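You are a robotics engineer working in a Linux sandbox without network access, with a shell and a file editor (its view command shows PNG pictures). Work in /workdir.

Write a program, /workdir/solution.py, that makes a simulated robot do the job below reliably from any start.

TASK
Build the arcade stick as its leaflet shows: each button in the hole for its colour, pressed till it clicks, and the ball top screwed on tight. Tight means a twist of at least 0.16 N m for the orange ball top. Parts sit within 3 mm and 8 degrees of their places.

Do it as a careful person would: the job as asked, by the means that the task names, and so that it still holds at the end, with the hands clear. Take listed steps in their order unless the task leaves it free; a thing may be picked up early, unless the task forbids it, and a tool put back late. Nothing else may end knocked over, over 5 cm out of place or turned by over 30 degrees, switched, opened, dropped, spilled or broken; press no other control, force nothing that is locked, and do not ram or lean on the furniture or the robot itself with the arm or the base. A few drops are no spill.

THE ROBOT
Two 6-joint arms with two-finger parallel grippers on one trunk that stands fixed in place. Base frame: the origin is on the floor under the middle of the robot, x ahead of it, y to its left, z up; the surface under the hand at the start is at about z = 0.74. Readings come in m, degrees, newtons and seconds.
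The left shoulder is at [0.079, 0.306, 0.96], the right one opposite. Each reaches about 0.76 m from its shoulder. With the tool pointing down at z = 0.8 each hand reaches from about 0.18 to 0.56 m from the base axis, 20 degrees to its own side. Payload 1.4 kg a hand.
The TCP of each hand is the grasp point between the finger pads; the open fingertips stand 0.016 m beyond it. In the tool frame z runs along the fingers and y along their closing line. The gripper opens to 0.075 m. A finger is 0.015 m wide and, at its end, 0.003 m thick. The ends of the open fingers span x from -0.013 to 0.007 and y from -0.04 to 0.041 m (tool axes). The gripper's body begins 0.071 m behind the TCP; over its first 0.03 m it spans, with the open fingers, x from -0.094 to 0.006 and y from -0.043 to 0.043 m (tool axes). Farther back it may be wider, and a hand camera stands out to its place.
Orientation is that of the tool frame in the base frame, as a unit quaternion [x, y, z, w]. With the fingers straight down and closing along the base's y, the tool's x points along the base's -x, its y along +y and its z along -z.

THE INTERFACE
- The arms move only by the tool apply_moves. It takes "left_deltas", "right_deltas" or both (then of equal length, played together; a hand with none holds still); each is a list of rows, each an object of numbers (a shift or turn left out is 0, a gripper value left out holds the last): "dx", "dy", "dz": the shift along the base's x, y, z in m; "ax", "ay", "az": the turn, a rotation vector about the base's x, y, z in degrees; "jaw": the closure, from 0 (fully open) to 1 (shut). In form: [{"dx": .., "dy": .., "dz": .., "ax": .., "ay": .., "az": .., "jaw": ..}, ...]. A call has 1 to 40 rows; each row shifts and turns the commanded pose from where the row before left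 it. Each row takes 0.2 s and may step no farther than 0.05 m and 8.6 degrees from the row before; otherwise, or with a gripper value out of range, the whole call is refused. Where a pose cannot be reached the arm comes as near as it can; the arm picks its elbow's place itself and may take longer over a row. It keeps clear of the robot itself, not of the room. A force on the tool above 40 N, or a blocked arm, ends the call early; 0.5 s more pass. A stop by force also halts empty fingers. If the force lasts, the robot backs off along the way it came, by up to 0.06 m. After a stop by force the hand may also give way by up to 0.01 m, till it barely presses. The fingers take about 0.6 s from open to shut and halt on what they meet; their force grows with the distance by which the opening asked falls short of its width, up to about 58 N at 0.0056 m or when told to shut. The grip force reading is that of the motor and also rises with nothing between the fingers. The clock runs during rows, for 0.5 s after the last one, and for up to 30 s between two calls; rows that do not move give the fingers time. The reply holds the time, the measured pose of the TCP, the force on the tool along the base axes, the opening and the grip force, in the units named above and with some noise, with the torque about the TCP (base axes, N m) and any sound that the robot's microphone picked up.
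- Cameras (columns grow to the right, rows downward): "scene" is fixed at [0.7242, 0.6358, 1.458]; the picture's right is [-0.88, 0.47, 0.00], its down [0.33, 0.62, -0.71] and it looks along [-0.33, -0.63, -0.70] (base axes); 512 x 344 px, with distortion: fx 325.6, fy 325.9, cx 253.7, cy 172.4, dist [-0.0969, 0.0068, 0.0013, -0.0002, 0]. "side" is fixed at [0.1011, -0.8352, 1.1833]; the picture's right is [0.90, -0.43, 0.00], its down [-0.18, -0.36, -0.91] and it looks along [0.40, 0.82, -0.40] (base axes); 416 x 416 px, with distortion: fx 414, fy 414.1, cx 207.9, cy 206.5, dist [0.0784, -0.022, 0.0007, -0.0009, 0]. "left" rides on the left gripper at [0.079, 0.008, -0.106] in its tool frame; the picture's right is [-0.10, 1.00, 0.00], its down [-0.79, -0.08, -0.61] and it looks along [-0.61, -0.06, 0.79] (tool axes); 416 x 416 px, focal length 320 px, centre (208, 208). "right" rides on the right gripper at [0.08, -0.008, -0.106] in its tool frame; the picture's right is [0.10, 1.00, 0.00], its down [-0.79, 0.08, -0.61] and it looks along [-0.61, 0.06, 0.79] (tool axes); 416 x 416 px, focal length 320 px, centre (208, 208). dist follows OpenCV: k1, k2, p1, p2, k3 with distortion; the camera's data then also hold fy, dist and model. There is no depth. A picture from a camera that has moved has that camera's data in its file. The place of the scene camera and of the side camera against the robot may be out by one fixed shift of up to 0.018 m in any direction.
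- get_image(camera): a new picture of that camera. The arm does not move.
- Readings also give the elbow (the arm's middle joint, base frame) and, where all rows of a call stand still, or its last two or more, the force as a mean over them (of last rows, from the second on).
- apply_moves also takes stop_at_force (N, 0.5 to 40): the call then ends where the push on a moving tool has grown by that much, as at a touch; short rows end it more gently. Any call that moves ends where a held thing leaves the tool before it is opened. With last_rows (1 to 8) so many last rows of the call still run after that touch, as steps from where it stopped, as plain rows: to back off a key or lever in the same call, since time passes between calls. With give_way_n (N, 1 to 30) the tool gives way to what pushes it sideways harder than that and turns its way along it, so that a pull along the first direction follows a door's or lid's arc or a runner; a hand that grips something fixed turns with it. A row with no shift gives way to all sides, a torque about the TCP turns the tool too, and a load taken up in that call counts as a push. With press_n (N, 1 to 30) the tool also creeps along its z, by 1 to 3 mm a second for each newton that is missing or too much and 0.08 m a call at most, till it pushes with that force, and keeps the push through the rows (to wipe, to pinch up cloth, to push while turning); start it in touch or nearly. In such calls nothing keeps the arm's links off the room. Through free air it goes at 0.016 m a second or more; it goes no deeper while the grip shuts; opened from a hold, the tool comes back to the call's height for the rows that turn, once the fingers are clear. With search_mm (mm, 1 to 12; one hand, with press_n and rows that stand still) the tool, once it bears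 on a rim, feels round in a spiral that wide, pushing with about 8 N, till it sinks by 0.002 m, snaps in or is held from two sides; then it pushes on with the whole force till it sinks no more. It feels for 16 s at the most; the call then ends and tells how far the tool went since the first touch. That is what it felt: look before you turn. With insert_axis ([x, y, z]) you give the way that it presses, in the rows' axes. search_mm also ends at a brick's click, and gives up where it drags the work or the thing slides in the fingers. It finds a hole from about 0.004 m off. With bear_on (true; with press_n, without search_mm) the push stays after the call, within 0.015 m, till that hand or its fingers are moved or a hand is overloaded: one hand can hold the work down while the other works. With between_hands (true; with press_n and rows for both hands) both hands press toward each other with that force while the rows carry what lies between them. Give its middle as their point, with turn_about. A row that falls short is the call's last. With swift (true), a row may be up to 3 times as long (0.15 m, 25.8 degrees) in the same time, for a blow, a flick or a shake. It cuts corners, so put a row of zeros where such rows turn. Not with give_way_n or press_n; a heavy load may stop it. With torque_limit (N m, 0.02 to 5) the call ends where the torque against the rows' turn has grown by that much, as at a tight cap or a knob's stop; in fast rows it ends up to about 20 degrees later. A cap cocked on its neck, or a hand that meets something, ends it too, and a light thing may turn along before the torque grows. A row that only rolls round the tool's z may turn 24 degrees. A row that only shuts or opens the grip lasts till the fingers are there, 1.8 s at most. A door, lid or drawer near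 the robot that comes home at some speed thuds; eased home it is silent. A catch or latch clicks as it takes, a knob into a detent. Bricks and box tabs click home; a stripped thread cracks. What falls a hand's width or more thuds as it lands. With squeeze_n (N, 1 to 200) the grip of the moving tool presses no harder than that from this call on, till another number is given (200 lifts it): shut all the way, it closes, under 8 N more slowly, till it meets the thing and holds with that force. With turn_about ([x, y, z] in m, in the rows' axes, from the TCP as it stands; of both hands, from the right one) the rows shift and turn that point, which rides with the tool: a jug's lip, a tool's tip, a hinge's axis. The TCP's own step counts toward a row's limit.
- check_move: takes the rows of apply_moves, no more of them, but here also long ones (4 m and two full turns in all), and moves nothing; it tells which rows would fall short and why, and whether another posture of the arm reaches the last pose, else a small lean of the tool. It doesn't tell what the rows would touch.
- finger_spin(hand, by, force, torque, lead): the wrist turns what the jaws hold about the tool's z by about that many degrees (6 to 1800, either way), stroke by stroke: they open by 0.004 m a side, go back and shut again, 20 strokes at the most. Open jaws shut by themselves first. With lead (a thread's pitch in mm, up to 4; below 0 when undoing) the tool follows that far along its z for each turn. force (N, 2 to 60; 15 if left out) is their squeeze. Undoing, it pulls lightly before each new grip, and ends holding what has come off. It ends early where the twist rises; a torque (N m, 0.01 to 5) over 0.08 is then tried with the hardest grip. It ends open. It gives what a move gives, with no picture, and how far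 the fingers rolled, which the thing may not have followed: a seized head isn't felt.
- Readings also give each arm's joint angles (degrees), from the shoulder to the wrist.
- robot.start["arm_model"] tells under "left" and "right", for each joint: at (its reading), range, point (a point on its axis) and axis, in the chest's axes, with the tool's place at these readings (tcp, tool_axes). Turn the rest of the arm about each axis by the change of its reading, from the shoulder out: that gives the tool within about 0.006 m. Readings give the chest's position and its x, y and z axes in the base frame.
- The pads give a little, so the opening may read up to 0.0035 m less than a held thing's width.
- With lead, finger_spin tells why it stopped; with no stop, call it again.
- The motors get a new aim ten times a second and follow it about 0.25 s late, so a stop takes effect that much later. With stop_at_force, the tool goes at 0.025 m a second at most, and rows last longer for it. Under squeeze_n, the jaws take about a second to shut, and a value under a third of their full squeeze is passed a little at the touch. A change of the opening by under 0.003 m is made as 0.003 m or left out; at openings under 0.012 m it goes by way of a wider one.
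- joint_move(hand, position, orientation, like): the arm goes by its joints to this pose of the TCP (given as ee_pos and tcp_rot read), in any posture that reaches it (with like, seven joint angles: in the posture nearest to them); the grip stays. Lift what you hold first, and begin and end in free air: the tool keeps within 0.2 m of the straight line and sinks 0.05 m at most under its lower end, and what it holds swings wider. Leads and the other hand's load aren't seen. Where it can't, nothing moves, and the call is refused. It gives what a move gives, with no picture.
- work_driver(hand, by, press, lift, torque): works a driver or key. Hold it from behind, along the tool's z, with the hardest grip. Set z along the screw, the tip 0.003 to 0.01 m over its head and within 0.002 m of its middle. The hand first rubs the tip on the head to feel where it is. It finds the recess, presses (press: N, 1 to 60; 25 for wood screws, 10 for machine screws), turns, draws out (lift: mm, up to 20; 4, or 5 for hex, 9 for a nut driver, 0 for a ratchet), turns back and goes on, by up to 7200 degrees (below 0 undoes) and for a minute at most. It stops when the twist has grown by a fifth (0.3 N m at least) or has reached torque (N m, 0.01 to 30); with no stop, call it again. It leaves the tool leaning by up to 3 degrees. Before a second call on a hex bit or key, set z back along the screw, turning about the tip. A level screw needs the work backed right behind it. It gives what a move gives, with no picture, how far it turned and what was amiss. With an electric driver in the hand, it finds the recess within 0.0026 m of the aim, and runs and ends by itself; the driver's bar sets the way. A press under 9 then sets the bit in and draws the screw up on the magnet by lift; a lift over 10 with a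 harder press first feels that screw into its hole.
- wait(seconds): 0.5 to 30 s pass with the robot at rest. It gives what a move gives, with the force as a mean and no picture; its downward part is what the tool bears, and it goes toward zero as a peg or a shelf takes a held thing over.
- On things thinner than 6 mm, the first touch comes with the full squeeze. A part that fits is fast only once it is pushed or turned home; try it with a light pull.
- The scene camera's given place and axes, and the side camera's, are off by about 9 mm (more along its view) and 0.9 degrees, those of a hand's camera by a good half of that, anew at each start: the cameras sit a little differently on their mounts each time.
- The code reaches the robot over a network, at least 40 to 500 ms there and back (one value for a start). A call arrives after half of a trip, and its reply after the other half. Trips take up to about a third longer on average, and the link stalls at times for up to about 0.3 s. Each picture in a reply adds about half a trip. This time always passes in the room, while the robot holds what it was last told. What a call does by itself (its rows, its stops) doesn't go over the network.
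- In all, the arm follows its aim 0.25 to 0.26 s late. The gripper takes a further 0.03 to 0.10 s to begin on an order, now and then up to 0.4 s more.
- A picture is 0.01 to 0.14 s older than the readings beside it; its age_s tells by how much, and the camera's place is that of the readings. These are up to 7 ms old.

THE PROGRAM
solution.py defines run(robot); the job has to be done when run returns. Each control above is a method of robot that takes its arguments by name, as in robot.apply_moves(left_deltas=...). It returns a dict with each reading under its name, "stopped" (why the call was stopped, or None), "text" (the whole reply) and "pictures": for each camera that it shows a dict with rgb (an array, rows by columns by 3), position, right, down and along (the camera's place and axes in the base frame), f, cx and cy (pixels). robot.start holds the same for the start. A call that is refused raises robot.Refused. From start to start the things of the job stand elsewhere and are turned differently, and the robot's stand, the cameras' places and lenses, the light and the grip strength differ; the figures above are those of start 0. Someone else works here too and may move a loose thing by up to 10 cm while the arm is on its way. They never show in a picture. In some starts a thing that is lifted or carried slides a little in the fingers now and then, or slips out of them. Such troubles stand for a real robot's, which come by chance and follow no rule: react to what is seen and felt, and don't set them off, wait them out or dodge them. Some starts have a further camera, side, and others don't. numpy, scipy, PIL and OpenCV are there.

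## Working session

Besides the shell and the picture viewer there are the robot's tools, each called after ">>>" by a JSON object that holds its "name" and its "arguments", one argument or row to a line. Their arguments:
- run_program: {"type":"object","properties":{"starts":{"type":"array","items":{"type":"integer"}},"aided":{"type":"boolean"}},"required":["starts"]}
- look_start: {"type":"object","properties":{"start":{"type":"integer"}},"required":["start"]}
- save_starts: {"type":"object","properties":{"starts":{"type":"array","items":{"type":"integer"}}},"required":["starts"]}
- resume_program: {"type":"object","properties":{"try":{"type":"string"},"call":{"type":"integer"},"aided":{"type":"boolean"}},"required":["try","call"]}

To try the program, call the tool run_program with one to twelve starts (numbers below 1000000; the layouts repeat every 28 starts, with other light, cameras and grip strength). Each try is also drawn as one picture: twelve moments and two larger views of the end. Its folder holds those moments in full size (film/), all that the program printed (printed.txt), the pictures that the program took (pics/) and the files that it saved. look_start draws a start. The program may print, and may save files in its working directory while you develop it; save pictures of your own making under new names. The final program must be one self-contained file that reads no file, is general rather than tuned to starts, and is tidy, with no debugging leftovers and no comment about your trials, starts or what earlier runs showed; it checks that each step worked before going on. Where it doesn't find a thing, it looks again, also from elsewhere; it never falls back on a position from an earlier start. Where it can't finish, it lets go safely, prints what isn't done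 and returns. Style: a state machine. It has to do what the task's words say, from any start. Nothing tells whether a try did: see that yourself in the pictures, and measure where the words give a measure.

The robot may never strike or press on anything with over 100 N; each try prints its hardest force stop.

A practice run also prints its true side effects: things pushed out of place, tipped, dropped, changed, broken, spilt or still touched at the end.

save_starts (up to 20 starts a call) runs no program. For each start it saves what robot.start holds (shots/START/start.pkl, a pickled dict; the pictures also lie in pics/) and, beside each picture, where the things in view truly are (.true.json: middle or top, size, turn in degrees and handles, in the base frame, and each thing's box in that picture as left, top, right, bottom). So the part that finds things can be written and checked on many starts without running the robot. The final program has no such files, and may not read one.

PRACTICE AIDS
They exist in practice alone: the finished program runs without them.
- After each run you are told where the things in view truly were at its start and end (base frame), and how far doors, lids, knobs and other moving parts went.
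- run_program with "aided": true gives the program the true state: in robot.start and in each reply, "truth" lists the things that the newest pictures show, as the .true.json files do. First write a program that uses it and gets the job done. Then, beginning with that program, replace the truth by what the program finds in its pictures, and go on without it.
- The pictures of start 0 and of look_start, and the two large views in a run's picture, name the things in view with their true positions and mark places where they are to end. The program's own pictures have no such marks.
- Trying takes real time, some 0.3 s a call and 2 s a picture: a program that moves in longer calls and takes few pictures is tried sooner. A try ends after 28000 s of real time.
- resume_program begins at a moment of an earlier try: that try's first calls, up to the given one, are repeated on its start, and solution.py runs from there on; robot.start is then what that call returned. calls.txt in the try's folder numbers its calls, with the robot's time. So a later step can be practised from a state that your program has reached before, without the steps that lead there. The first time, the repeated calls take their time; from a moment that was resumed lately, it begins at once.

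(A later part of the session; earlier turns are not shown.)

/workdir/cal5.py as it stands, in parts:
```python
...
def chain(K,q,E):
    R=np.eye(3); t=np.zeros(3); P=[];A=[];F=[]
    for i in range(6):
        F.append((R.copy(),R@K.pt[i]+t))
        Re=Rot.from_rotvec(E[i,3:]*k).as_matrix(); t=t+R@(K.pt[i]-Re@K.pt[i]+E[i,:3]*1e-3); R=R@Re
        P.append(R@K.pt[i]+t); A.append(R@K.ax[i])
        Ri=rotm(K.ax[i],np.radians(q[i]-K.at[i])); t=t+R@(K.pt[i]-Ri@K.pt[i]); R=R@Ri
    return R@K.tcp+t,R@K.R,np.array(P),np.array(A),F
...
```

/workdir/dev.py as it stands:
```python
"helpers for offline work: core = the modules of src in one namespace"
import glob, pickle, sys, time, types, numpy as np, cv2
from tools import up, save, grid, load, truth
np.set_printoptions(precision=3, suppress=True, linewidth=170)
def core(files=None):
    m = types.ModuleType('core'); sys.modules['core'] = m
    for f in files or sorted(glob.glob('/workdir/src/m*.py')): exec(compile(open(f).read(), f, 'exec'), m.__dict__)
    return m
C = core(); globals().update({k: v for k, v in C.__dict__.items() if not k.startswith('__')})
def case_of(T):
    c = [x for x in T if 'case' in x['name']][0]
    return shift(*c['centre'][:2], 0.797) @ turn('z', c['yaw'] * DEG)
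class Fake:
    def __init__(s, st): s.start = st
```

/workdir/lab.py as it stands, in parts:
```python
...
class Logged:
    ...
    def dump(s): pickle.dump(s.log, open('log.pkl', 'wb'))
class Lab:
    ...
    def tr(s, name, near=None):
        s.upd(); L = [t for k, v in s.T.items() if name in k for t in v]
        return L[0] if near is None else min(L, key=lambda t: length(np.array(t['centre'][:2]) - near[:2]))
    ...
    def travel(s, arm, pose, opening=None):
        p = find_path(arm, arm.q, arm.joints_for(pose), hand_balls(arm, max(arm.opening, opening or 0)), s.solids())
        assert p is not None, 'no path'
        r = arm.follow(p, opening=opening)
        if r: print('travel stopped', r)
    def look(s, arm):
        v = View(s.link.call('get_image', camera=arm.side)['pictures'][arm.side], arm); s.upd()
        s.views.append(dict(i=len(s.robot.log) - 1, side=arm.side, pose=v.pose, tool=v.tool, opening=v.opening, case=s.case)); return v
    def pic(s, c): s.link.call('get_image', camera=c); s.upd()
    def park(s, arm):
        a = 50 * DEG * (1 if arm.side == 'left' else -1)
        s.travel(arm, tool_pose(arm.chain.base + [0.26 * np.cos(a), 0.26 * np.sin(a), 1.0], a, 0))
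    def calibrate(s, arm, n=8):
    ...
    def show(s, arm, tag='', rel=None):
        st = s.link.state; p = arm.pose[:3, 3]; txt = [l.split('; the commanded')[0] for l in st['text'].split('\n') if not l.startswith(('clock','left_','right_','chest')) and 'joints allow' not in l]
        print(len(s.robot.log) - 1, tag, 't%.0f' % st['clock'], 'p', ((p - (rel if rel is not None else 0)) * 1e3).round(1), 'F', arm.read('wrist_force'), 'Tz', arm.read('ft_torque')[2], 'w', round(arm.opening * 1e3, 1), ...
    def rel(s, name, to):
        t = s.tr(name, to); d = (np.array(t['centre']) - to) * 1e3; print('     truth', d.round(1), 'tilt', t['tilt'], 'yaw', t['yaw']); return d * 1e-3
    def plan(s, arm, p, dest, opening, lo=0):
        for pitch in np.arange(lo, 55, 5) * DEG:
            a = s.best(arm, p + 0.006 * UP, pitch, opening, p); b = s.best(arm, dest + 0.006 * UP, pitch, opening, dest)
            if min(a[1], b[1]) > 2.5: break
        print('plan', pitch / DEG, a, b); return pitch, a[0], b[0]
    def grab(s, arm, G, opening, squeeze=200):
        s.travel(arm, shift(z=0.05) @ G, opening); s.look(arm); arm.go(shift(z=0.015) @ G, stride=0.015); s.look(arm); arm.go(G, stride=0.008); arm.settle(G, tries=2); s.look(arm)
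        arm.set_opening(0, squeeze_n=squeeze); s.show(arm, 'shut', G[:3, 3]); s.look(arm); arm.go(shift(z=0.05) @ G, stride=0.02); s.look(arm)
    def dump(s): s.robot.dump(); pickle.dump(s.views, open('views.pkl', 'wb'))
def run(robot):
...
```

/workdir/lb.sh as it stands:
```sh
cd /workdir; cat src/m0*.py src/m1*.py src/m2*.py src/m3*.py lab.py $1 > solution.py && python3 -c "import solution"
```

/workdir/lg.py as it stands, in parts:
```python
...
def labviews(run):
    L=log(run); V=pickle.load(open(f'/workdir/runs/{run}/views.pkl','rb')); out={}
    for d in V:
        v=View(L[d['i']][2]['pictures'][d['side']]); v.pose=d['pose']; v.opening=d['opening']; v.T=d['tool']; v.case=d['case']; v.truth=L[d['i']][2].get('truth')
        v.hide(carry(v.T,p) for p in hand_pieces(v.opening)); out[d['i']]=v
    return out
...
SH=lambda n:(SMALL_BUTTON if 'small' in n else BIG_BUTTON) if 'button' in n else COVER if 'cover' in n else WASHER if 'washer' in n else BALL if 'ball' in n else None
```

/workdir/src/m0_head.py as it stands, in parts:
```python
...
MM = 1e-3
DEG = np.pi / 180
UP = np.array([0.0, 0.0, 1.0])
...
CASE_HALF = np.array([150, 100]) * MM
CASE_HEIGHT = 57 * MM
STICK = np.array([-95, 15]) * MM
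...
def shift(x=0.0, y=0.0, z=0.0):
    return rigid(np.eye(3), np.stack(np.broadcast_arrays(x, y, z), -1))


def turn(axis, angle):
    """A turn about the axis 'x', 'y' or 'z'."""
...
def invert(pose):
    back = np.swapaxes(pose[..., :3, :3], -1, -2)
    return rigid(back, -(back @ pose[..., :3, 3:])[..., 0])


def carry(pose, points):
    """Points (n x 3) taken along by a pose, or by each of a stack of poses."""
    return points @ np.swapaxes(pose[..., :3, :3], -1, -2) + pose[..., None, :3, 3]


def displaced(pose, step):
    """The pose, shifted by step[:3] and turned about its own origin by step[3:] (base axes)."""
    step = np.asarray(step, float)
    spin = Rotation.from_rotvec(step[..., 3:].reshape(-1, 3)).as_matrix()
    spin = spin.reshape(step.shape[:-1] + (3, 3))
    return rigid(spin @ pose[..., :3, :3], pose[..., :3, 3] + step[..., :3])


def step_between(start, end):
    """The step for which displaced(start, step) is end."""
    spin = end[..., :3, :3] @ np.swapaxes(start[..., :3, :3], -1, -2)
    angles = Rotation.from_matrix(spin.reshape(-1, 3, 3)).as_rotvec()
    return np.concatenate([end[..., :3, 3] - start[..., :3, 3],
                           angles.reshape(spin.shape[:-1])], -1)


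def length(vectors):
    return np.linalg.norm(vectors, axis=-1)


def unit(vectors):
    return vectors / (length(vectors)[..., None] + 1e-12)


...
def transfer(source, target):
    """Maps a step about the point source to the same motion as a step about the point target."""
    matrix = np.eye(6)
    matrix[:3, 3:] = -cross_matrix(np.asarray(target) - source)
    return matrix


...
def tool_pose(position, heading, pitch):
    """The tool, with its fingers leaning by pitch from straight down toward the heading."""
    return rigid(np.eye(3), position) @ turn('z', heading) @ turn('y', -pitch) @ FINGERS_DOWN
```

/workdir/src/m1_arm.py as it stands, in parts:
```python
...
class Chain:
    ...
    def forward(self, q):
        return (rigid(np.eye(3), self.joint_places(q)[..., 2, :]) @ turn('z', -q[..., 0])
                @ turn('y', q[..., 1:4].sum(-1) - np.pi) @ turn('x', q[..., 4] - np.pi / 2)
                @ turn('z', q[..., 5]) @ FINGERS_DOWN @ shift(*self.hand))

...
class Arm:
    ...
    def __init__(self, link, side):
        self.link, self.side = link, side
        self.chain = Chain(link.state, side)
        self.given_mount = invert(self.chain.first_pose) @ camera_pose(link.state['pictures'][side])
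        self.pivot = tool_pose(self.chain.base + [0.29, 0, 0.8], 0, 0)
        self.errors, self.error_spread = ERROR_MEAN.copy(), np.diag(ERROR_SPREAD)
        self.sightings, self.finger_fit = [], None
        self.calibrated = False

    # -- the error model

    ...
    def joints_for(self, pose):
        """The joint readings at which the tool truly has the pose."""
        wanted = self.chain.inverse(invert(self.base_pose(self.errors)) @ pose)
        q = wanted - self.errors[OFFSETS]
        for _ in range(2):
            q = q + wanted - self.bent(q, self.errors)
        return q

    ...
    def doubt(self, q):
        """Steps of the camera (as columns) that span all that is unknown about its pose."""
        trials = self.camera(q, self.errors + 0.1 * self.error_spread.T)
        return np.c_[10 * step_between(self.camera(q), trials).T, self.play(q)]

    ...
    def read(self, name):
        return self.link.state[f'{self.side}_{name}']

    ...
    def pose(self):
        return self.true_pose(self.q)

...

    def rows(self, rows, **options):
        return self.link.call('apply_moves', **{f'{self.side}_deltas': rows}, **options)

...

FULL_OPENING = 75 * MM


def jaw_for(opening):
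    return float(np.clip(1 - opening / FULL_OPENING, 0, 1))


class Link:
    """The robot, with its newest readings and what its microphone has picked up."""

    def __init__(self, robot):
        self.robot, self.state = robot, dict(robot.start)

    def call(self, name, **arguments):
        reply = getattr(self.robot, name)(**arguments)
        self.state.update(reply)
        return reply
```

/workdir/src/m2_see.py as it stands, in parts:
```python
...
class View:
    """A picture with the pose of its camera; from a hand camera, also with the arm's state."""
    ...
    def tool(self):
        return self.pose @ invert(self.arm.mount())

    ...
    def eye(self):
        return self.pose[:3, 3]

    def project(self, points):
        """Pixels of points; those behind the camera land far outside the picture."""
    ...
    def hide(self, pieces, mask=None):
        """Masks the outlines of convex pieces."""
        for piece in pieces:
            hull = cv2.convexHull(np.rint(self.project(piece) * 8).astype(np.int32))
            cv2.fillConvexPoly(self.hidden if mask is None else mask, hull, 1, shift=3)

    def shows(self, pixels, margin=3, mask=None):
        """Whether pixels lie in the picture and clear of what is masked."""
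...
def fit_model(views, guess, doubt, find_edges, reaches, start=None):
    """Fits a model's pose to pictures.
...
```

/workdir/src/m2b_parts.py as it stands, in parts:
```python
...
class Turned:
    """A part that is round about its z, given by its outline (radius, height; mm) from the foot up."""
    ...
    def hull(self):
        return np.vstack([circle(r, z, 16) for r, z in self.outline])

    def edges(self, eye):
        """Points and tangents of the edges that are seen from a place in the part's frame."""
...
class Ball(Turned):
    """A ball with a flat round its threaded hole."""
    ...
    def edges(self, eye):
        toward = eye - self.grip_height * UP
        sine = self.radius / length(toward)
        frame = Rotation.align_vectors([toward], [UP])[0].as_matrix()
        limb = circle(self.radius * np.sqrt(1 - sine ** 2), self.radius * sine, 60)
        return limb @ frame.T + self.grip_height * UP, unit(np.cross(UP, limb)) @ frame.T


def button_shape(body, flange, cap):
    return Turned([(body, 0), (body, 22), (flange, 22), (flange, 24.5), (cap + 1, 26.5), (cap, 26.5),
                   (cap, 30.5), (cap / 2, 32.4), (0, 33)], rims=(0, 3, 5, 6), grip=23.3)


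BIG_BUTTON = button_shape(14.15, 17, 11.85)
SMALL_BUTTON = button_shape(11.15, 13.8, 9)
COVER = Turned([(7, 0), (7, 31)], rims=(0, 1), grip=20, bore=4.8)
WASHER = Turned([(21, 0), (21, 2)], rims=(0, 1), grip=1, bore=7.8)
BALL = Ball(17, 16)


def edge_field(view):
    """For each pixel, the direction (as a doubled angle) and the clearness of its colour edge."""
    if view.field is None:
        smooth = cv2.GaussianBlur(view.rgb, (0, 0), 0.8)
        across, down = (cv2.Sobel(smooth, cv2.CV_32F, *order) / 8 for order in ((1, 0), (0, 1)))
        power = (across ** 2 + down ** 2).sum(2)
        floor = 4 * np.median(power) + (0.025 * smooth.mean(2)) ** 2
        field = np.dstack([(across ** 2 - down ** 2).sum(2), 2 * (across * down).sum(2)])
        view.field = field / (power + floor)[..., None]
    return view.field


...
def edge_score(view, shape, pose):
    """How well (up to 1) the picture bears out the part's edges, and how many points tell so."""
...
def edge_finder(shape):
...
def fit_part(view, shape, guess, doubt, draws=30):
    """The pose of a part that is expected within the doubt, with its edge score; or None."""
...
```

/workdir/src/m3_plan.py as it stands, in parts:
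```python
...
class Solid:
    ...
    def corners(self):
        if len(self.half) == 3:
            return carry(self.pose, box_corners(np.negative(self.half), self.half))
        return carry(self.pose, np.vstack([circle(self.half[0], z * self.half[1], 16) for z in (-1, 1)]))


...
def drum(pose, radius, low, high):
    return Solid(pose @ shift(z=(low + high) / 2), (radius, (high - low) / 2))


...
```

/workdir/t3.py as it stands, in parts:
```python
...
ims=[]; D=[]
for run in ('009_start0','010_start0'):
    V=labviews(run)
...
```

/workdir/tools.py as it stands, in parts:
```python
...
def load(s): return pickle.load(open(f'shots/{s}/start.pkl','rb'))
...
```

View /workdir/v/a.png

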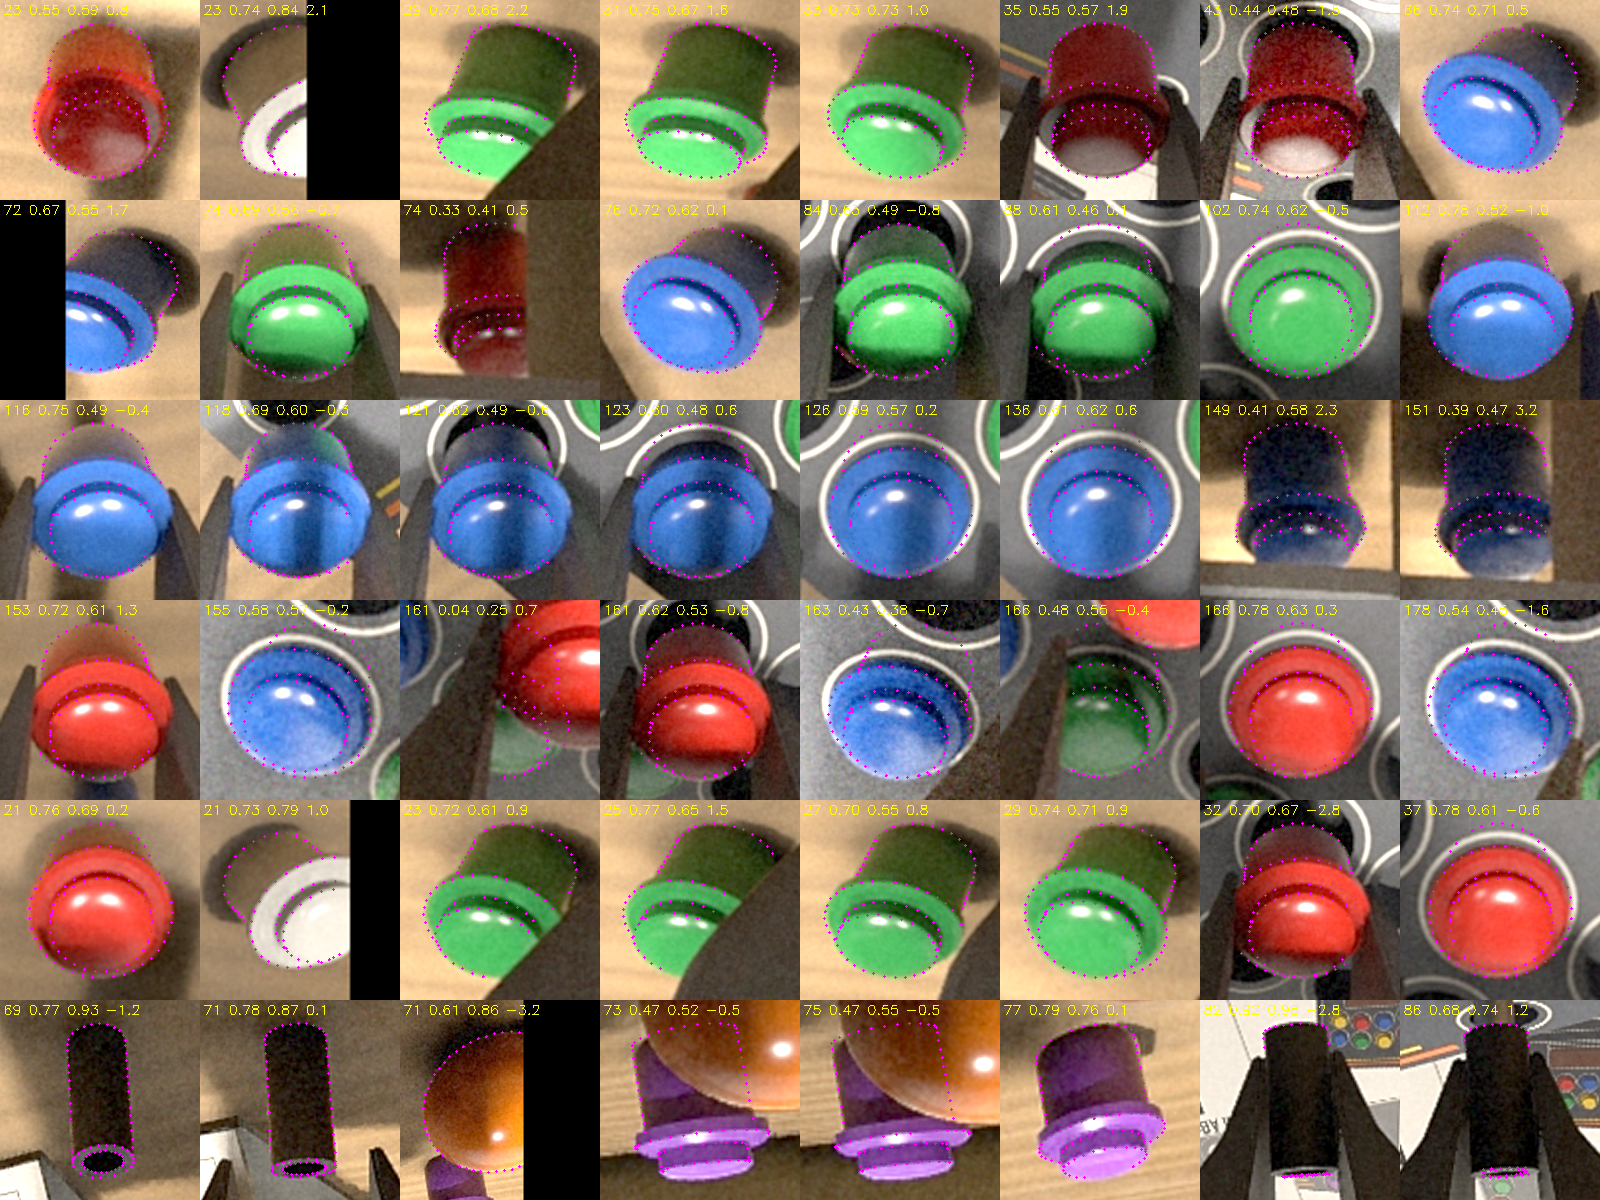

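```bash
cd /workdir && cat > t4.py <<'EOF'
from lg import *
import sys
from scipy.optimize import least_squares
obs={'big':[], 'small':[], 'cover':[], 'washer':[], 'ball':[]}
KEY=lambda n:('small' if 'small' in n else 'big') if 'button' in n else 'cover' if 'cover' in n else 'washer' if 'washer' in n else 'ball'
VV=[]
for run in ('009_start0','010_start0'): VV+=list(labviews(run).values())
for w in pickle.load(open('W.pkl','rb')):
    v=View(dict(rgb=w['rgb'],f=320.2,cx=208,cy=208,right=w['R'][:,0],down=w['R'][:,1],along=w['R'][:,2],position=w['c'])); v.truth=w['T']
    from cal import FM
    v.hidden=1-FM
    if any(SH(t['name']) and length(t['centre']-v.eye)<0.25 and v.shows(v.project(np.array([t['centre']])),10)[0] for t in v.truth): VV.append(v)
for v in VV:
    for t in v.truth:
        sh=SH(t['name'])
        if sh is None or t['tilt']>1 or (t['centre'][2]>0.76): continue
        g=shift(*t['centre'])@shift(z=-sh.height/2); d=length(t['centre']-v.eye)
        if t['centre'][2]<0.757 and sh is not WASHER: g[2,3]=0.74
        if d>0.27 or edge_score(v,sh,g)[1]<0.85*len(sh.edges(v.eye-g[:3,3])[0]): continue
        f=fit_part(v,sh,g,np.diag([2*MM,2*MM,1.5*MM,0,0,0])[:,:3],5)
        if f.score>0.62: obs[KEY(t['name'])].append((v,g,f.pose))
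print({k:len(o) for k,o in obs.items()})
def btn(p):
    b,f,c,z1,z2,z3,z4,z5=p
    return Turned([(b,0),(b,z1),(f,z1),(f,z2),(c,z3),(c,z4),(c/2,z4+0.75*(z5-z4)),(0,z5)],rims=(0,2,3,4,5),grip=23)
M=dict(big=(btn,[14.15,17,11.85,22,25,25.5,30.5,33]),small=(btn,[11.15,13.8,9,22,25,25.5,30.5,33]),cover=(lambda p:Turned([(p[0],0),(p[0],p[1])],(0,1),20,p[2]),[7,31,4.8]),washer=(lambda p:Turned([(p[0],0),(p[0],p[1])],(0,1),1,p[2]),[21,2,7.8]),ball=(lambda p:Ball(p[0],16),[17]))
for k,(mk,p) in M.items():
    O=obs[k][:70]; p=np.array(p,float); poses=[o[2].copy() for o in O]; p0=p.copy()
    for it in range(6):
        sh=mk(p); A=np.eye(len(p))/1.5**2; b=(p-p0)/1.5**2; dz=[]; sh_all=[]
        for j,(v,g,_) in enumerate(O):
            f=fit_model([v],g,np.diag([3*MM,3*MM,0.6*MM,0,0,0])[:,:3],edge_finder(sh),(2,1.5),poses[j]); poses[j]=f.pose; dz.append((f.pose[2,3]-g[2,3])*1e3); sh_all.append(f.share)
            e=edge_finder(sh)(v,f.pose,1.5); P=e.points; res=lambda Q,T=f.pose:((v.project(carry(T,Q))-e.pixels)*e.normals).sum(1); r=res(P)
            Jt=np.array([(res(P,shift(*d)@f.pose)-r)/0.01 for d in np.eye(3)*1e-5]).T; Js=[]
            rad=length(P[:,:2]); er=np.c_[P[:,:2]/np.maximum(rad,1e-9)[:,None],0*rad]
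            for m in range(len(p)):
                s2=mk(p+0.01*np.eye(len(p))[m])
                if k=='ball': Q=(P-0.016*UP)*s2.radius/sh.radius+0.016*UP
                else:
                    dd=length(np.c_[rad,P[:,2]][:,None]-sh.rims); i=dd.argmin(1); d=(s2.rims-sh.rims)[i]; on=dd.min(1)<1e-6
                    i2=abs(rad[:,None]-sh.rims[:,0]).argmin(1); Q=P+er*(s2.rims-sh.rims)[i2][:,:1]+(on*d[:,1])[:,None]*UP
                Js.append((res(Q)-r)/0.01)
            J=np.c_[np.array(Js).T,Jt]; w=1/(1+(r/0.4)**2)/0.6**2; H=J.T@(J*w[:,None]); gg=J.T@(w*r); n=len(p); H[-1,-1]+=1/0.6**2; gg[-1]+=dz[-1]/0.6**2; H[n:,n:]+=np.eye(3)*1e-2
            A+=H[:n,:n]-H[:n,n:]@np.linalg.solve(H[n:,n:],H[n:,:n]); b+=gg[:n]-H[:n,n:]@np.linalg.solve(H[n:,n:],gg[n:])
        p=p-np.linalg.solve(A,b)
    print(k,p.round(2),'sd',np.sqrt(np.diag(np.linalg.inv(A))).round(2),'dz',np.mean(dz).round(2),np.std(dz).round(2),'share',np.mean(sh_all).round(2))
EOF
python3 t4.py
```

```text
{'big': 20, 'small': 5, 'cover': 3, 'washer': 3, 'ball': 5}
big [14.24 17.11 12.61 20.94 23.67 25.48 29.73 33.  ] sd [0.05 0.02 0.02 0.12 0.1  0.1  0.09 1.5 ] dz 0.15 0.59 share 0.73
small [11.54 13.93  9.51 21.36 24.41 26.06 30.58 33.  ] sd [0.06 0.05 0.06 0.12 0.11 0.13 0.12 1.5 ] dz 0.24 0.44 share 0.78
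cover [ 7.11 31.37  4.82] sd [0.04 0.15 0.07] dz 0.1 0.29 share 0.87
washer [21.19  2.56  7.84] sd [0.08 0.06 0.05] dz 0.07 0.21 share 0.92
ball [17.59] sd [0.06] dz 0.07 0.43 share 0.82
```

```bash
cd /workdir && python3 - <<'EOF'
s=open('src/m2b_parts.py').read()
a=s.index('def button_shape'); b=s.index('def edge_field')
s=s[:a]+'''def button_shape(body, flange, cap):
    return Turned([(body, 0), (body, 21), (flange, 21), (flange, 23.8), (cap, 25.6), (cap, 29.9),
                   (cap / 2, 32.2), (0, 33)], rims=(0, 2, 3, 4, 5), grip=22.5)


BIG_BUTTON = button_shape(14.25, 17.05, 12.55)
SMALL_BUTTON = button_shape(11.5, 13.9, 9.5)
COVER = Turned([(7.05, 0), (7.05, 31.2)], rims=(0, 1), grip=20, bore=4.8)
WASHER = Turned([(21.1, 0), (21.1, 2.5)], rims=(0, 1), grip=1.25, bore=7.8)
BALL = Ball(17.5, 15.5)


'''+s[b:]
open('src/m2b_parts.py','w').write(s)
EOF
sed -i 's/CASE_HEIGHT = 57/CASE_HEIGHT = 56/' src/m0_head.py; sed -i 's/0\.797/0.796/; s/-\.057/-.056/' lab.py dev.py
cat > e3.py <<'EOF'
def experiment(L):
    arm = L.arms['left']; P = tool_pose((0.57, 0.40, 0.84), 0.2, 25 * DEG); L.travel(arm, shift(z=0.03) @ P)
    cmd = [np.zeros(3)]; ref = [None]
    def out(tag):
        p = np.array(arm.read('ee_pos')) * 1e3 - cmd[0]
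        if ref[0] is None: ref[0] = p
        return '%s%s' % (tag, (p - ref[0]).round(1))
    def mv(rows, **k):
        for r in rows: cmd[0] = cmd[0] + r
        arm.rows([dict(dx=float(r[0] * 1e-3), dy=float(r[1] * 1e-3), dz=float(r[2] * 1e-3)) for r in rows], **k)
    def waits(n, t=0.5):
        o = []
        for i in range(n): L.link.call('wait', seconds=t); o.append(out(''))
        return ' '.join(o)
    L.link.call('wait', seconds=10); out('')
    mv([(0, 0, -10)] * 3); print(out('down'), waits(8)); print('  ', waits(4, 5))
    mv([(0, 0, 10)] * 3); print(out('up'), waits(8))
    mv([(0, 0, -10)] * 3); o = [out('down')]
    for i in range(8): mv([(0, 0, 0)] * 2); o.append(out(''))
    print('zero rows', *o)
    for name, rows in (('slow 1mm', [(0, 0, -1)] * 15), ('3mm', [(0, 0, -3)] * 5), ('fast', [(0, 0, -15)])):
        o = []
        for i in range(5):
            mv([(0, 0, 15)] * 2); mv([(0, 0, -15)]); a = out('a'); mv(rows); o.append(a + out('>'))
        print(name, *o)
    for d in ((2, 0), (-2, 0), (0, 2), (0, -2)):
        o = []
        for i in range(3):
            mv([(0, 0, 15)] * 2); mv([(0, 0, -15)]); a = out('a'); mv([(d[0], d[1], 0)] + [(0, 0, -3)] * 5); o.append(a + out('>')); mv([(-d[0], -d[1], 0)])
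        print('lateral', d, *o)
    o = []
    for i in range(6):
        s = (-1) ** i; mv([(s * 10, s * 10, s * 10)]); mv([(-s * 10, -s * 10, -s * 10)]); a = out('a')
        t = np.arange(25); A = 4 * (1 - t / 24.)[:, None] * np.c_[np.sin(t * 1.257), np.sin(t * 1.257 + 1.5) * 0.5, np.sin(t * 1.257 + 1.5)]; A[0] = 0
        mv(list(np.diff(A, axis=0))); o.append(a + out('>'))
    print('dither', *o)
EOF
sh lb.sh e3.py
```

```text
(no output)
```

>>> {"name": "run_program", "arguments": {
  "starts": [0],
  "aided": true
}}

```text
start 0: the program ran to its end; ended at 217 s after 144 calls; force stops 0; side effects: none; picture: runs/011_start0/film.png
truly, at the start (base frame, m): grey arcade stick case middle [0.509, -0.104, 0.789], turned -93.0 degrees; black shaft cover middle [0.661, 0.073, 0.755], turned -107.0 degrees; white dust washer middle [0.583, 0.175, 0.755], turned -90.0 degrees; wooden palm rest middle [0.439, 0.281, 0.748], turned -1.0 degrees; red arcade button middle [0.356, -0.301, 0.756], turned 46.0 degrees; yellow arcade button middle [0.593, 0.372, 0.756], turned -7.0 degrees; green arcade button middle [0.417, -0.379, 0.756], turned -136.0 degrees; blue arcade button middle [0.417, -0.476, 0.756], turned 83.0 degrees; green arcade button middle [0.295, 0.099, 0.756], turned -25.0 degrees; blue arcade button middle [0.604, -0.377, 0.756], turned -157.0 degrees; red arcade button middle [0.512, -0.377, 0.756], turned -20.0 degrees; yellow arcade button middle [0.398, 0.125, 0.756], turned -175.0 degrees; small white arcade button middle [0.344, -0.201, 0.756], turned 179.0 degrees; small purple arcade button middle [0.748, 0.136, 0.756], turned -99.0 degrees; orange ball top middle [0.664, 0.144, 0.756], turned -2.0 degrees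; black pickup middle [0.43, -0.54, 0.757], turned -90.0 degrees
truly, at the end (base frame, m): grey arcade stick case middle [0.509, -0.104, 0.789], turned -93.0 degrees; black shaft cover middle [0.661, 0.073, 0.755], turned -107.0 degrees; white dust washer middle [0.583, 0.175, 0.755], turned -90.0 degrees; wooden palm rest middle [0.439, 0.281, 0.748], turned -1.0 degrees; red arcade button middle [0.356, -0.301, 0.756], turned 46.0 degrees; yellow arcade button middle [0.593, 0.372, 0.756], turned -7.0 degrees; green arcade button middle [0.417, -0.379, 0.756], turned -136.0 degrees; blue arcade button middle [0.417, -0.476, 0.756], turned 83.0 degrees; green arcade button middle [0.295, 0.099, 0.756], turned -25.0 degrees; blue arcade button middle [0.604, -0.377, 0.756], turned -157.0 degrees; red arcade button middle [0.512, -0.377, 0.756], turned -20.0 degrees; yellow arcade button middle [0.398, 0.125, 0.756], turned -175.0 degrees; small white arcade button middle [0.344, -0.201, 0.756], turned 179.0 degrees; small purple arcade button middle [0.748, 0.136, 0.756], turned -99.0 degrees; orange ball top middle [0.664, 0.144, 0.756], turned -2.0 degrees; lever parts board middle [0.555, 0.175, 0.747], turned -90.0 degrees
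down[ 1.3 -0.6  2.4] [ 1.5 -0.8  2.5] [ 1.5 -0.8  2.4] [ 1.5 -0.8  2.4] [ 1.5 -0.8  2.3] [ 1.4 -0.8  2.3] [ 1.4 -0.8  2.2] [ 1.4 -0.8  2.2] [ 1.4 -0.9  2.2]
   [ 1.3 -0.9  1.9] [ 1.1 -0.9  1.6] [ 1.1 -1.   1.5] [ 1.  -1.   1.3]
up[ 0.8 -1.4 -5.6] [ 0.8 -1.3 -5.4] [ 0.8 -1.3 -5.3] [ 0.8 -1.3 -5.3] [ 0.8 -1.3 -5.2] [ 0.8 -1.3 -5.2] [ 0.9 -1.3 -5.2] [ 0.9 -1.3 -5.1] [ 0.9 -1.3 -5.1]
zero rows down[ 1.4 -0.7  2.6] [ 1.4 -0.7  2.6] [ 1.4 -0.7  2.5] [ 1.4 -1.2  2.4] [ 1.4 -1.2  2.4] [ 1.4 -1.2  2.4] [ 1.4 -1.2  2.4] [ 1.4 -1.2  2.3] [ 1.4 -1.2  2.3]
slow 1mm a[ 1.6 -1.   2. ]>[ 1.5 -1.4  2.2] a[ 2.1 -1.9  2.5]>[ 1.6 -1.3  2.2] a[ 1.4 -1.1  1.8]>[ 2.  -1.4  3.3] a[ 1.6 -1.2 -0.1]>[ 0.9 -1.8  2.9] a[ 1.4 -1.6  1. ]>[ 1.  -1.8  1.2]
3mm a[ 2.2 -1.7  0.8]>[ 1.6 -1.6  1.5] a[ 1.1 -1.7  1.3]>[ 1.5 -1.6  2.8] a[ 0.3 -1.9 -1.3]>[ 1.5 -1.6  1.8] a[ 2.6 -0.5  2. ]>[ 1.7 -1.8  3. ] a[ 1.2 -2.3  0.2]>[ 2.4 -1.3  2.4]
fast a[ 0.9 -2.2  0.9]>[ 1.7 -2.6  2. ] a[ 1.9 -2.3  0.4]>[ 1.1 -1.8  1.5] a[ 1.7 -0.9  0.6]>[ 0.5 -1.1  0.9] a[ 1.  -2.  -1.1]>[ 1.5 -1.7  2.2] a[ 2.1 -2.9  1.2]>[ 1.6 -1.8  1.7]
lateral (2, 0) a[ 1.7 -0.5  1.5]>[ 2.2 -1.6  2.5] a[ 0.7 -1.6  0.2]>[ 1.9 -1.6  2.3] a[ 1.9 -1.5  2.1]>[ 1.9 -1.6  1.7]
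lateral (-2, 0) a[ 2.2 -0.9  2.7]>[ 0.8 -1.9  0.8] a[ 1.5 -1.6  1.2]>[ 1.2 -2.6  1.7] a[ 1.9 -1.4  0.4]>[ 1.5 -1.4  1.4]
lateral (0, 2) a[ 1.3 -2.3  0.9]>[ 1.5 -2.2  2. ] a[ 2.  -1.2  1.9]>[ 1.6 -1.9  0.6] a[ 1.  -1.7  0.6]>[ 1.  -1.8  2.4]
lateral (0, -2) a[ 1.5 -1.8  1. ]>[ 1.5 -0.6  2.2] a[ 1.9 -1.8  0.4]>[ 1.4 -1.4  2.1] a[ 1.3 -2.4  1.4]>[ 1.6 -1.1  2.3]
dither a[-1.3 -0.7 -6.1]>[ 0.3 -1.7 -2.4] a[ 3.4 -1.8  4. ]>[ 0.5 -1.9 -1.8] a[-1.  -0.9 -6.4]>[ 1.  -1.7 -1. ] a[ 2.6 -2.1  3.7]>[ 0.3 -1.9 -2.4] a[-1.5 -0.4 -6.8]>[ 0.8 -1.5 -0.6] a[ 2.7 -2.7  4.5]>[ 1.1 -1.6 -0.2]
```

```bash
cd /workdir && python3 - <<'EOF'
s=open('e3.py').read()
s=s[:s.index("    L.link.call('wait', seconds=10)")]+'''    t = np.arange(25); A = 4 * (1 - t / 24.)[:, None] * np.c_[np.sin(t * 1.257), np.sin(t * 1.257 + 1.5) * 0.5, np.sin(t * 1.257 + 1.5)]; A[0] = 0
    mv(list(np.diff(A, axis=0))); out('')
    def down(): mv([(0, 0, 15)] * 2); mv([(0, 0, -15)] + [(0, 0, -3)] * 5); return out('a')
    for name, rows, k in (('only', [dict(jaw=0.8)], {}), ('sq', [dict(jaw=0.8)], dict(squeeze_n=20)), ('sq200', [dict(jaw=0.8)], dict(squeeze_n=200)), ('tiny', [dict(jaw=0.8, dz=-1e-4)] + [dict(dz=1e-4), dict(dz=-1e-4)] * 2 + [dict(dz=1e-4)], {}), ('ramp', [dict(jaw=j) for j in np.linspace(0.5, 0.8, 6)], {}), ('shut', [dict(jaw=1.0)], {})):
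        o = []
        for i in range(3):
            arm.rows([dict(jaw=0.45)]); a = down(); t0 = L.link.state['clock']; arm.rows(rows, **k); a += out('>') + '%.1fs' % (L.link.state['clock'] - t0); o.append(a)
        a = down(); arm.rows([dict(jaw=0.45)]); print(name, *o, 'open', a, out('>'))
    def true_cmd(): return step_between(arm.reading, arm.chain.forward(arm.joints_for(P)))[:3] * 1e3
    R = arm.chain.forward(arm.joints_for(P))
    for i in range(3):
        mv([(10 * (-1) ** i, 10, 15)] * 2)
        L.link.call('joint_move', hand='left', position=R[:3, 3].tolist(), orientation=Rotation.from_matrix(R[:3, :3]).as_quat().tolist()); print('jm', true_cmd().round(1), L.link.state['clock'], end=' ')
        mv(list(np.diff(A, axis=0))); print(true_cmd().round(1))
'''
open('e4.py','w').write(s)
EOF
sh lb.sh e4.py
```

```text
(no output)
```

>>> {"name": "run_program", "arguments": {
  "starts": [0],
  "aided": true
}}

```text
start 0: the program ran to its end; ended at 149 s after 101 calls; force stops 0; side effects: none; picture: runs/012_start0/film.png
truly, at the start (base frame, m): grey arcade stick case middle [0.509, -0.104, 0.789], turned -93.0 degrees; black shaft cover middle [0.661, 0.073, 0.755], turned -107.0 degrees; white dust washer middle [0.583, 0.175, 0.755], turned -90.0 degrees; wooden palm rest middle [0.439, 0.281, 0.748], turned -1.0 degrees; red arcade button middle [0.356, -0.301, 0.756], turned 46.0 degrees; yellow arcade button middle [0.593, 0.372, 0.756], turned -7.0 degrees; green arcade button middle [0.417, -0.379, 0.756], turned -136.0 degrees; blue arcade button middle [0.417, -0.476, 0.756], turned 83.0 degrees; green arcade button middle [0.295, 0.099, 0.756], turned -25.0 degrees; blue arcade button middle [0.604, -0.377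, 0.756], turned -157.0 degrees; red arcade button middle [0.512, -0.377, 0.756], turned -20.0 degrees; yellow arcade button middle [0.398, 0.125, 0.756], turned -175.0 degrees; small white arcade button middle [0.344, -0.201, 0.756], turned 179.0 degrees; small purple arcade button middle [0.748, 0.136, 0.756], turned -99.0 degrees; orange ball top middle [0.664, 0.144, 0.756], turned -2.0 degrees; black pickup middle [0.43, -0.54, 0.757], turned -90.0 degrees
truly, at the end (base frame, m): grey arcade stick case middle [0.509, -0.104, 0.789], turned -93.0 degrees; black shaft cover middle [0.661, 0.073, 0.755], turned -107.0 degrees; white dust washer middle [0.583, 0.175, 0.755], turned -90.0 degrees; wooden palm rest middle [0.439, 0.281, 0.748], turned -1.0 degrees; red arcade button middle [0.356, -0.301, 0.756], turned 46.0 degrees; yellow arcade button middle [0.593, 0.372, 0.756], turned -7.0 degrees; green arcade button middle [0.417, -0.379, 0.756], turned -136.0 degrees; blue arcade button middle [0.417, -0.476, 0.756], turned 83.0 degrees; green arcade button middle [0.295, 0.099, 0.756], turned -25.0 degrees; blue arcade button middle [0.604, -0.377, 0.756], turned -157.0 degrees; red arcade button middle [0.512, -0.377, 0.756], turned -20.0 degrees; yellow arcade button middle [0.398, 0.125, 0.756], turned -175.0 degrees; small white arcade button middle [0.344, -0.201, 0.756], turned 179.0 degrees; small purple arcade button middle [0.748, 0.136, 0.756], turned -99.0 degrees; orange ball top middle [0.664, 0.144, 0.756], turned -2.0 degrees; lever parts board middle [0.555, 0.175, 0.747], turned -90.0 degrees
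only a[ 1.6 -0.1  4. ]>[ 0.8 -0.3  1.3]1.0s a[ 0.1 -0.4  1.6]>[ 0.1 -0.5  1.6]1.0s a[ 0.9 -0.4  3.8]>[ 0.6 -0.1  2.2]1.0s open a[0.7 0.7 3.2] >[0.7 0.1 2. ]
sq a[ 0.2 -0.8  1.8]>[ 0.3 -0.6  1.3]2.2s a[ 1.4 -0.4  4.1]>[ 0.5 -1.7  0.4]2.4s a[ 0.9 -0.6  2.7]>[ 1.1 -0.6  1.6]2.2s open a[ 0.9 -0.7  3.8] >[ 0.9 -0.8  2.7]
sq200 a[ 1.2 -0.5  3.4]>[ 0.4 -0.7  0.5]1.0s a[ 2.  -0.4  4.5]>[ 1.  -1.1  2.4]1.0s a[ 0.8 -0.5  2.8]>[ 0.9 -0.4  2.3]0.9s open a[ 1.7 -1.2  4.1] >[ 1.4 -0.4  0.7]
tiny a[ 0.6 -0.9  0.8]>[ 0.5 -1.   0.7]2.0s a[ 0.8 -0.3  3.3]>[ 1.  -0.2  2.1]2.0s a[ 1.1 -0.4  4.9]>[ 1.  -0.8  2.5]2.0s open a[ 0.9 -0.8  2.9] >[ 1.  -0.7  2.4]
ramp a[ 1.  -0.7  2.6]>[ 1.2 -0.3  0.6]1.8s a[ 0.3 -0.9  2.4]>[ 0.6 -0.8  2.4]1.8s a[ 1.  -0.6  3.2]>[ 0.4 -0.6 -0.5]2.2s open a[ 1.1 -0.5  3.3] >[ 1.  -0.4  2.2]
shut a[ 0.9 -0.7  3.7]>[ 1.5 -0.6  2.6]1.0s a[ 0.8 -1.3  2.4]>[ 0.3 -0.8  2.5]1.0s a[ 1.2 -0.4  4.2]>[ 0.9 -0.6  1.7]1.1s open a[ 1.5 -0.5  3.2] >[ 0.6 -0.9  0.7]
jm [ 0.4 -1.2  2.3] 129.4 [ 0.1  0.  -0.2]
jm [ 2.4  0.1 -0.1] 136.6 [-0.1  0.4 -0.4]
jm [ 1.  -0.3  4.8] 143.9 [0.6 0.  1.1]
```

```bash
cd /workdir
python3 - <<'EOF'
s=open('src/m1_arm.py').read()
a=s.index("    def rows(self, rows"); b=s.index("FULL_OPENING =")
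s=s[:a]+'''    def rows(self, steps, opening=None, **options):
        """Plays steps of the commanded pose; returns why they were stopped, if they were."""
        rows = [dict(zip(('dx', 'dy', 'dz', 'ax', 'ay', 'az'), (step / ROW_UNITS).tolist()))
                for step in np.array(steps)]
        if opening is not None:
            rows[0]['jaw'] = float(np.clip(1 - opening / FULL_OPENING, 0, 1))
        stopped = None
        for first in range(0, len(rows), 40):
            stopped = self.link.call('apply_moves', **{f'{self.side}_deltas': rows[first:first + 40]},
                                     **options)['stopped']
            if stopped:
                break
        for step in steps:
            self.command = displaced(self.command, step)
        if stopped or 'press_n' in options:
            self.command = self.reading
        return stopped

    def follow(self, path, start=None, stride=40 * MM, swing=7 * DEG, **options):
        """Goes through the joint readings of the path."""
        steps, last = [], self.command if start is None else start
        for pose in self.chain.forward(np.atleast_2d(path)):
            step = step_between(last, pose)
            count = int(max(length(step[:3]) / stride, length(step[3:]) / swing)) + 1
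            steps += [step / count] * count
            last = pose
        return self.rows(steps, **options)

    def go(self, pose, **options):
        """Commands a pose nearby; friction leaves the tool a little short of it."""
        return self.follow(self.joints_for(pose), **options)

    def descend(self, pose, **options):
        """Goes on down slowly, sideways first. The tool keeps its lag, so it ends at the pose."""
        step = step_between(self.reading, self.chain.forward(self.joints_for(pose)))
        count = max(int(abs(step[2]) / (2.5 * MM)), 1) + 1
        level = step * [1, 1, 0, 1, 1, 1]
        early = min(count, int(max(length(level[:3]) / (2 * MM), length(level[3:]) / DEG)) + 1)
        return self.rows([(step - level) / count + level * (k < early) / early for k in range(count)],
                         **options)

    def grip(self, opening, **options):
        """Works the fingers where the tool is, with no pull left in the joints."""
        lag = step_between(self.command, self.reading)
        count = int(max(length(lag[:3]) / (30 * MM), length(lag[3:]) / (7 * DEG))) + 1
        self.rows([lag / count] * count)
        return self.rows([np.zeros(6)], opening=opening, **options)


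ROW_UNITS = np.array([1, 1, 1, DEG, DEG, DEG])
'''+s[b:]
a=s.index("def jaw_for"); b=s.index("class Link")
s=s[:a]+s[b:]
s=s.replace("        self.calibrated = False\n","        self.calibrated = False\n        self.command = self.reading\n")
open('src/m1_arm.py','w').write(s)
s=open('lab.py').read()
a=s.index("    def grab(s"); b=s.index("    def dump(s): s.robot.dump()")
s=s[:a]+'''    def grab(s, arm, shape, P, G, opening, squeeze=200):
        "P: part pose, G: tool in part frame"
        s.travel(arm, shift(z=0.05) @ P @ G, opening); D = np.diag([3 * MM, 3 * MM, 0.8 * MM, 0, 0, 0])[:, :3]; z = P[2, 3]
        for h in (0.015, 0, None):
            v = s.look(arm); P[2, 3] = z; f = fit_part(v, shape, P, D, 5); P = f.pose
            if h is not None: arm.descend(shift(z=h) @ P @ G)
        inh = invert(v.tool) @ P; print('  pre', (step_between(invert(G), inh)[:3] * 1e3).round(1), round(f.score, 2))
        arm.grip(0, squeeze_n=squeeze); arm.go(shift(z=0.05) @ arm.pose, stride=0.02)
        inh[1, 3] = 0; return s.inhand(arm, s.look(arm), shape, inh, 1.0, 1.5)
    def inhand(s, arm, v, shape, inh, mm, deg):
        g = v.tool @ inh; R = v.tool[:3, :3]; D = np.zeros((6, 5)); D[:3, :3] = R * [mm * MM, 0.4 * MM, mm * MM]; ax = unit(np.cross(R[:, 1], g[:3, 2]))
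        D[3:, 3] = R[:, 1] * deg * DEG; D[3:, 4] = ax * min(deg, 1.5) * DEG; D[:, 3:] = transfer(carry(g, shape.grip_height * UP[None])[0], g[:3, 3]) @ D[:, 3:]
        f = fit_part(v, shape, g, D); new = invert(v.tool) @ f.pose; s.fit = f
        return new
    def local(s, arm, v, hide=()):
        m = v.hidden.copy(); v.hide(list(hide) + [x.corners() for x in s.extra()])
        D = np.c_[transfer(v.eye, s.case[:3, 3]) @ arm.doubt(v.q), np.diag([0.5 * MM, 0.5 * MM, 0, 0, 0, 0.1 * DEG])]
        f = fit_model([v], s.case, D, find_case_lines, (6, 4, 3, 2, 2)); v.hidden = m; s.cfit = f; return f.pose
    def extra(s): return [drum(s.case @ shift(*STICK), 0.007, 0, 0.042)]
    def aim(s, arm, shape, inh, seat, mm=0.3, deg=1):
        "looks; returns in-hand pose, offset of the foot from the seat (case frame pose), seat in arm world"
        v = s.look(arm); inh = s.inhand(arm, v, shape, inh, mm, deg); P = v.tool @ inh; S = s.local(arm, v, [carry(P, shape.hull())]) @ seat
        return inh, P[:3, 3] - S[:3, 3], np.degrees(np.arccos(P[2, 2]))
'''+s[b:]
open('lab.py','w').write(s)
EOF
cat > e5.py <<'EOF'
def experiment(L):
    L.park(L.arms['right']); arm = L.arms['left']; L.calibrate(arm); L.pic('scene'); st = carry(L.case, np.r_[STICK, 0][None])[0]; seat = shift(*STICK)
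    rng = np.random.default_rng(1); mm = lambda d: (np.array(d) * 1e3).round(1)
    def fetch(name, shape, z, opening, tip, top):
        L.pic('scene'); p = np.r_[L.tr(name)['centre'][:2], z]; pitch, a, b = L.plan(arm, p + shape.grip_height * UP, st + top * UP, opening)
        G = tool_pose(shape.grip_height * UP, 0, pitch) @ shift(-0.001, 0, -tip)
        inh = L.grab(arm, shape, shift(*p) @ turn('z', a), G, opening); L.show(arm, name); print('  inhand', mm(step_between(invert(G), inh)[:3]), round(L.fit.score, 2))
        arm.go(shift(z=0.03) @ arm.pose @ shift(z=-0.06)); T = lambda z: shift(*st + z * UP) @ turn('z', b) @ invert(inh)
        L.travel(arm, T(0.07)); return inh, T, pitch, b, G
    def to(d, z, off=(0, 0), **k): return arm.descend(shift(off[0] - d[0], off[1] - d[1], z - d[2]) @ arm.pose, **k)
    inh, T, pitch, b, G = fetch('cover', COVER, 0.74, 0.03, 0.006, 0.06)
    arm.descend(T(0.052)); inh, d, tilt = L.aim(arm, COVER, inh, seat); print('aim', mm(d), tilt, L.cfit.matched); L.rel('cover', st)
    to(d, 0.036, stop_at_force=4); inh, d, tilt = L.aim(arm, COVER, inh, seat); print('aim', mm(d), tilt); L.rel('cover', st)
    to(d, 0.015, stop_at_force=4); L.show(arm, 'on'); inh, d, tilt = L.aim(arm, COVER, inh, seat); print('aim', mm(d), tilt); L.rel('cover', st)
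    if d[2] > 0.025:
        arm.rows([np.zeros(6)] * 3, press_n=3, search_mm=3, insert_axis=[0, 0, -1]); L.show(arm, 'search'); L.rel('cover', st)
    arm.grip(0.03); arm.go(T(0.06), stride=0.02); L.look(arm); L.rel('cover', st)
    inh, T, pitch, b, G = fetch('washer', WASHER, 0.754, 0.056, 0.009, 0.04)
    for k in range(14):
        off = (0, 0) if k < 8 else 0.002 * np.array([np.cos(k * 1.05), np.sin(k * 1.05)])
        arm.go(T(0.06)); arm.descend(T(0.046)); inh, d, tilt = L.aim(arm, WASHER, inh, seat); o = 'A%s' % mm(d)
        to(d, 0.036, off); inh, d, tilt = L.aim(arm, WASHER, inh, seat); o += ' B%s %.0f' % (mm(d), tilt)
        r = to(d, 0.022, off, stop_at_force=3); inh, d, tilt = L.aim(arm, WASHER, inh, seat, 0.5, 6); o += ' C%s %.0f %s %.2f' % (mm(d), tilt, bool(r), L.fit.score)
        print(len(L.robot.log) - 1, mm(off), o); L.rel('washer', st)
        if d[2] > 0.027:
            if k % 2: arm.rows([np.zeros(6)] * 3, press_n=3, search_mm=3, insert_axis=[0, 0, -1]); L.show(arm, 'search')
            else: to(d, d[2] - 0.006)
            inh, d, tilt = L.aim(arm, WASHER, inh, seat, 0.5, 6); print('    then', mm(d), round(tilt)); L.rel('washer', st)
        arm.go(shift(z=0.012) @ arm.pose, stride=0.003)
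    arm.go(T(0.06)); arm.descend(T(0.046)); inh, d, tilt = L.aim(arm, WASHER, inh, seat); to(d, 0.036); inh, d, tilt = L.aim(arm, WASHER, inh, seat); to(d, 0.012, stop_at_force=4)
    arm.grip(0.056); arm.go(T(0.06), stride=0.02); L.look(arm); L.rel('washer', st)
    inh, T, pitch, b, G = fetch('ball', BALL, 0.74, 0.05, 0.005, 0.06)
    for k in range(10):
        off = (0, 0) if k < 3 else (0.001 + 0.0005 * (k - 3)) * np.array([np.cos(k * 1.9), np.sin(k * 1.9)])
        arm.go(T(0.066)); arm.descend(T(0.05)); inh, d, tilt = L.aim(arm, BALL, inh, seat, 0.3, 0.01); o = 'A%s' % mm(d)
        r = to(d, 0.028, off, stop_at_force=4); inh, d, tilt = L.aim(arm, BALL, inh, seat, 0.3, 0.01); o += ' C%s %s %.2f' % (mm(d), bool(r), L.fit.score)
        print(len(L.robot.log) - 1, mm(off), o); L.rel('ball', st); L.show(arm)
    arm.go(T(0.066))
EOF
sh lb.sh e5.py
```

```text
(no output)
```

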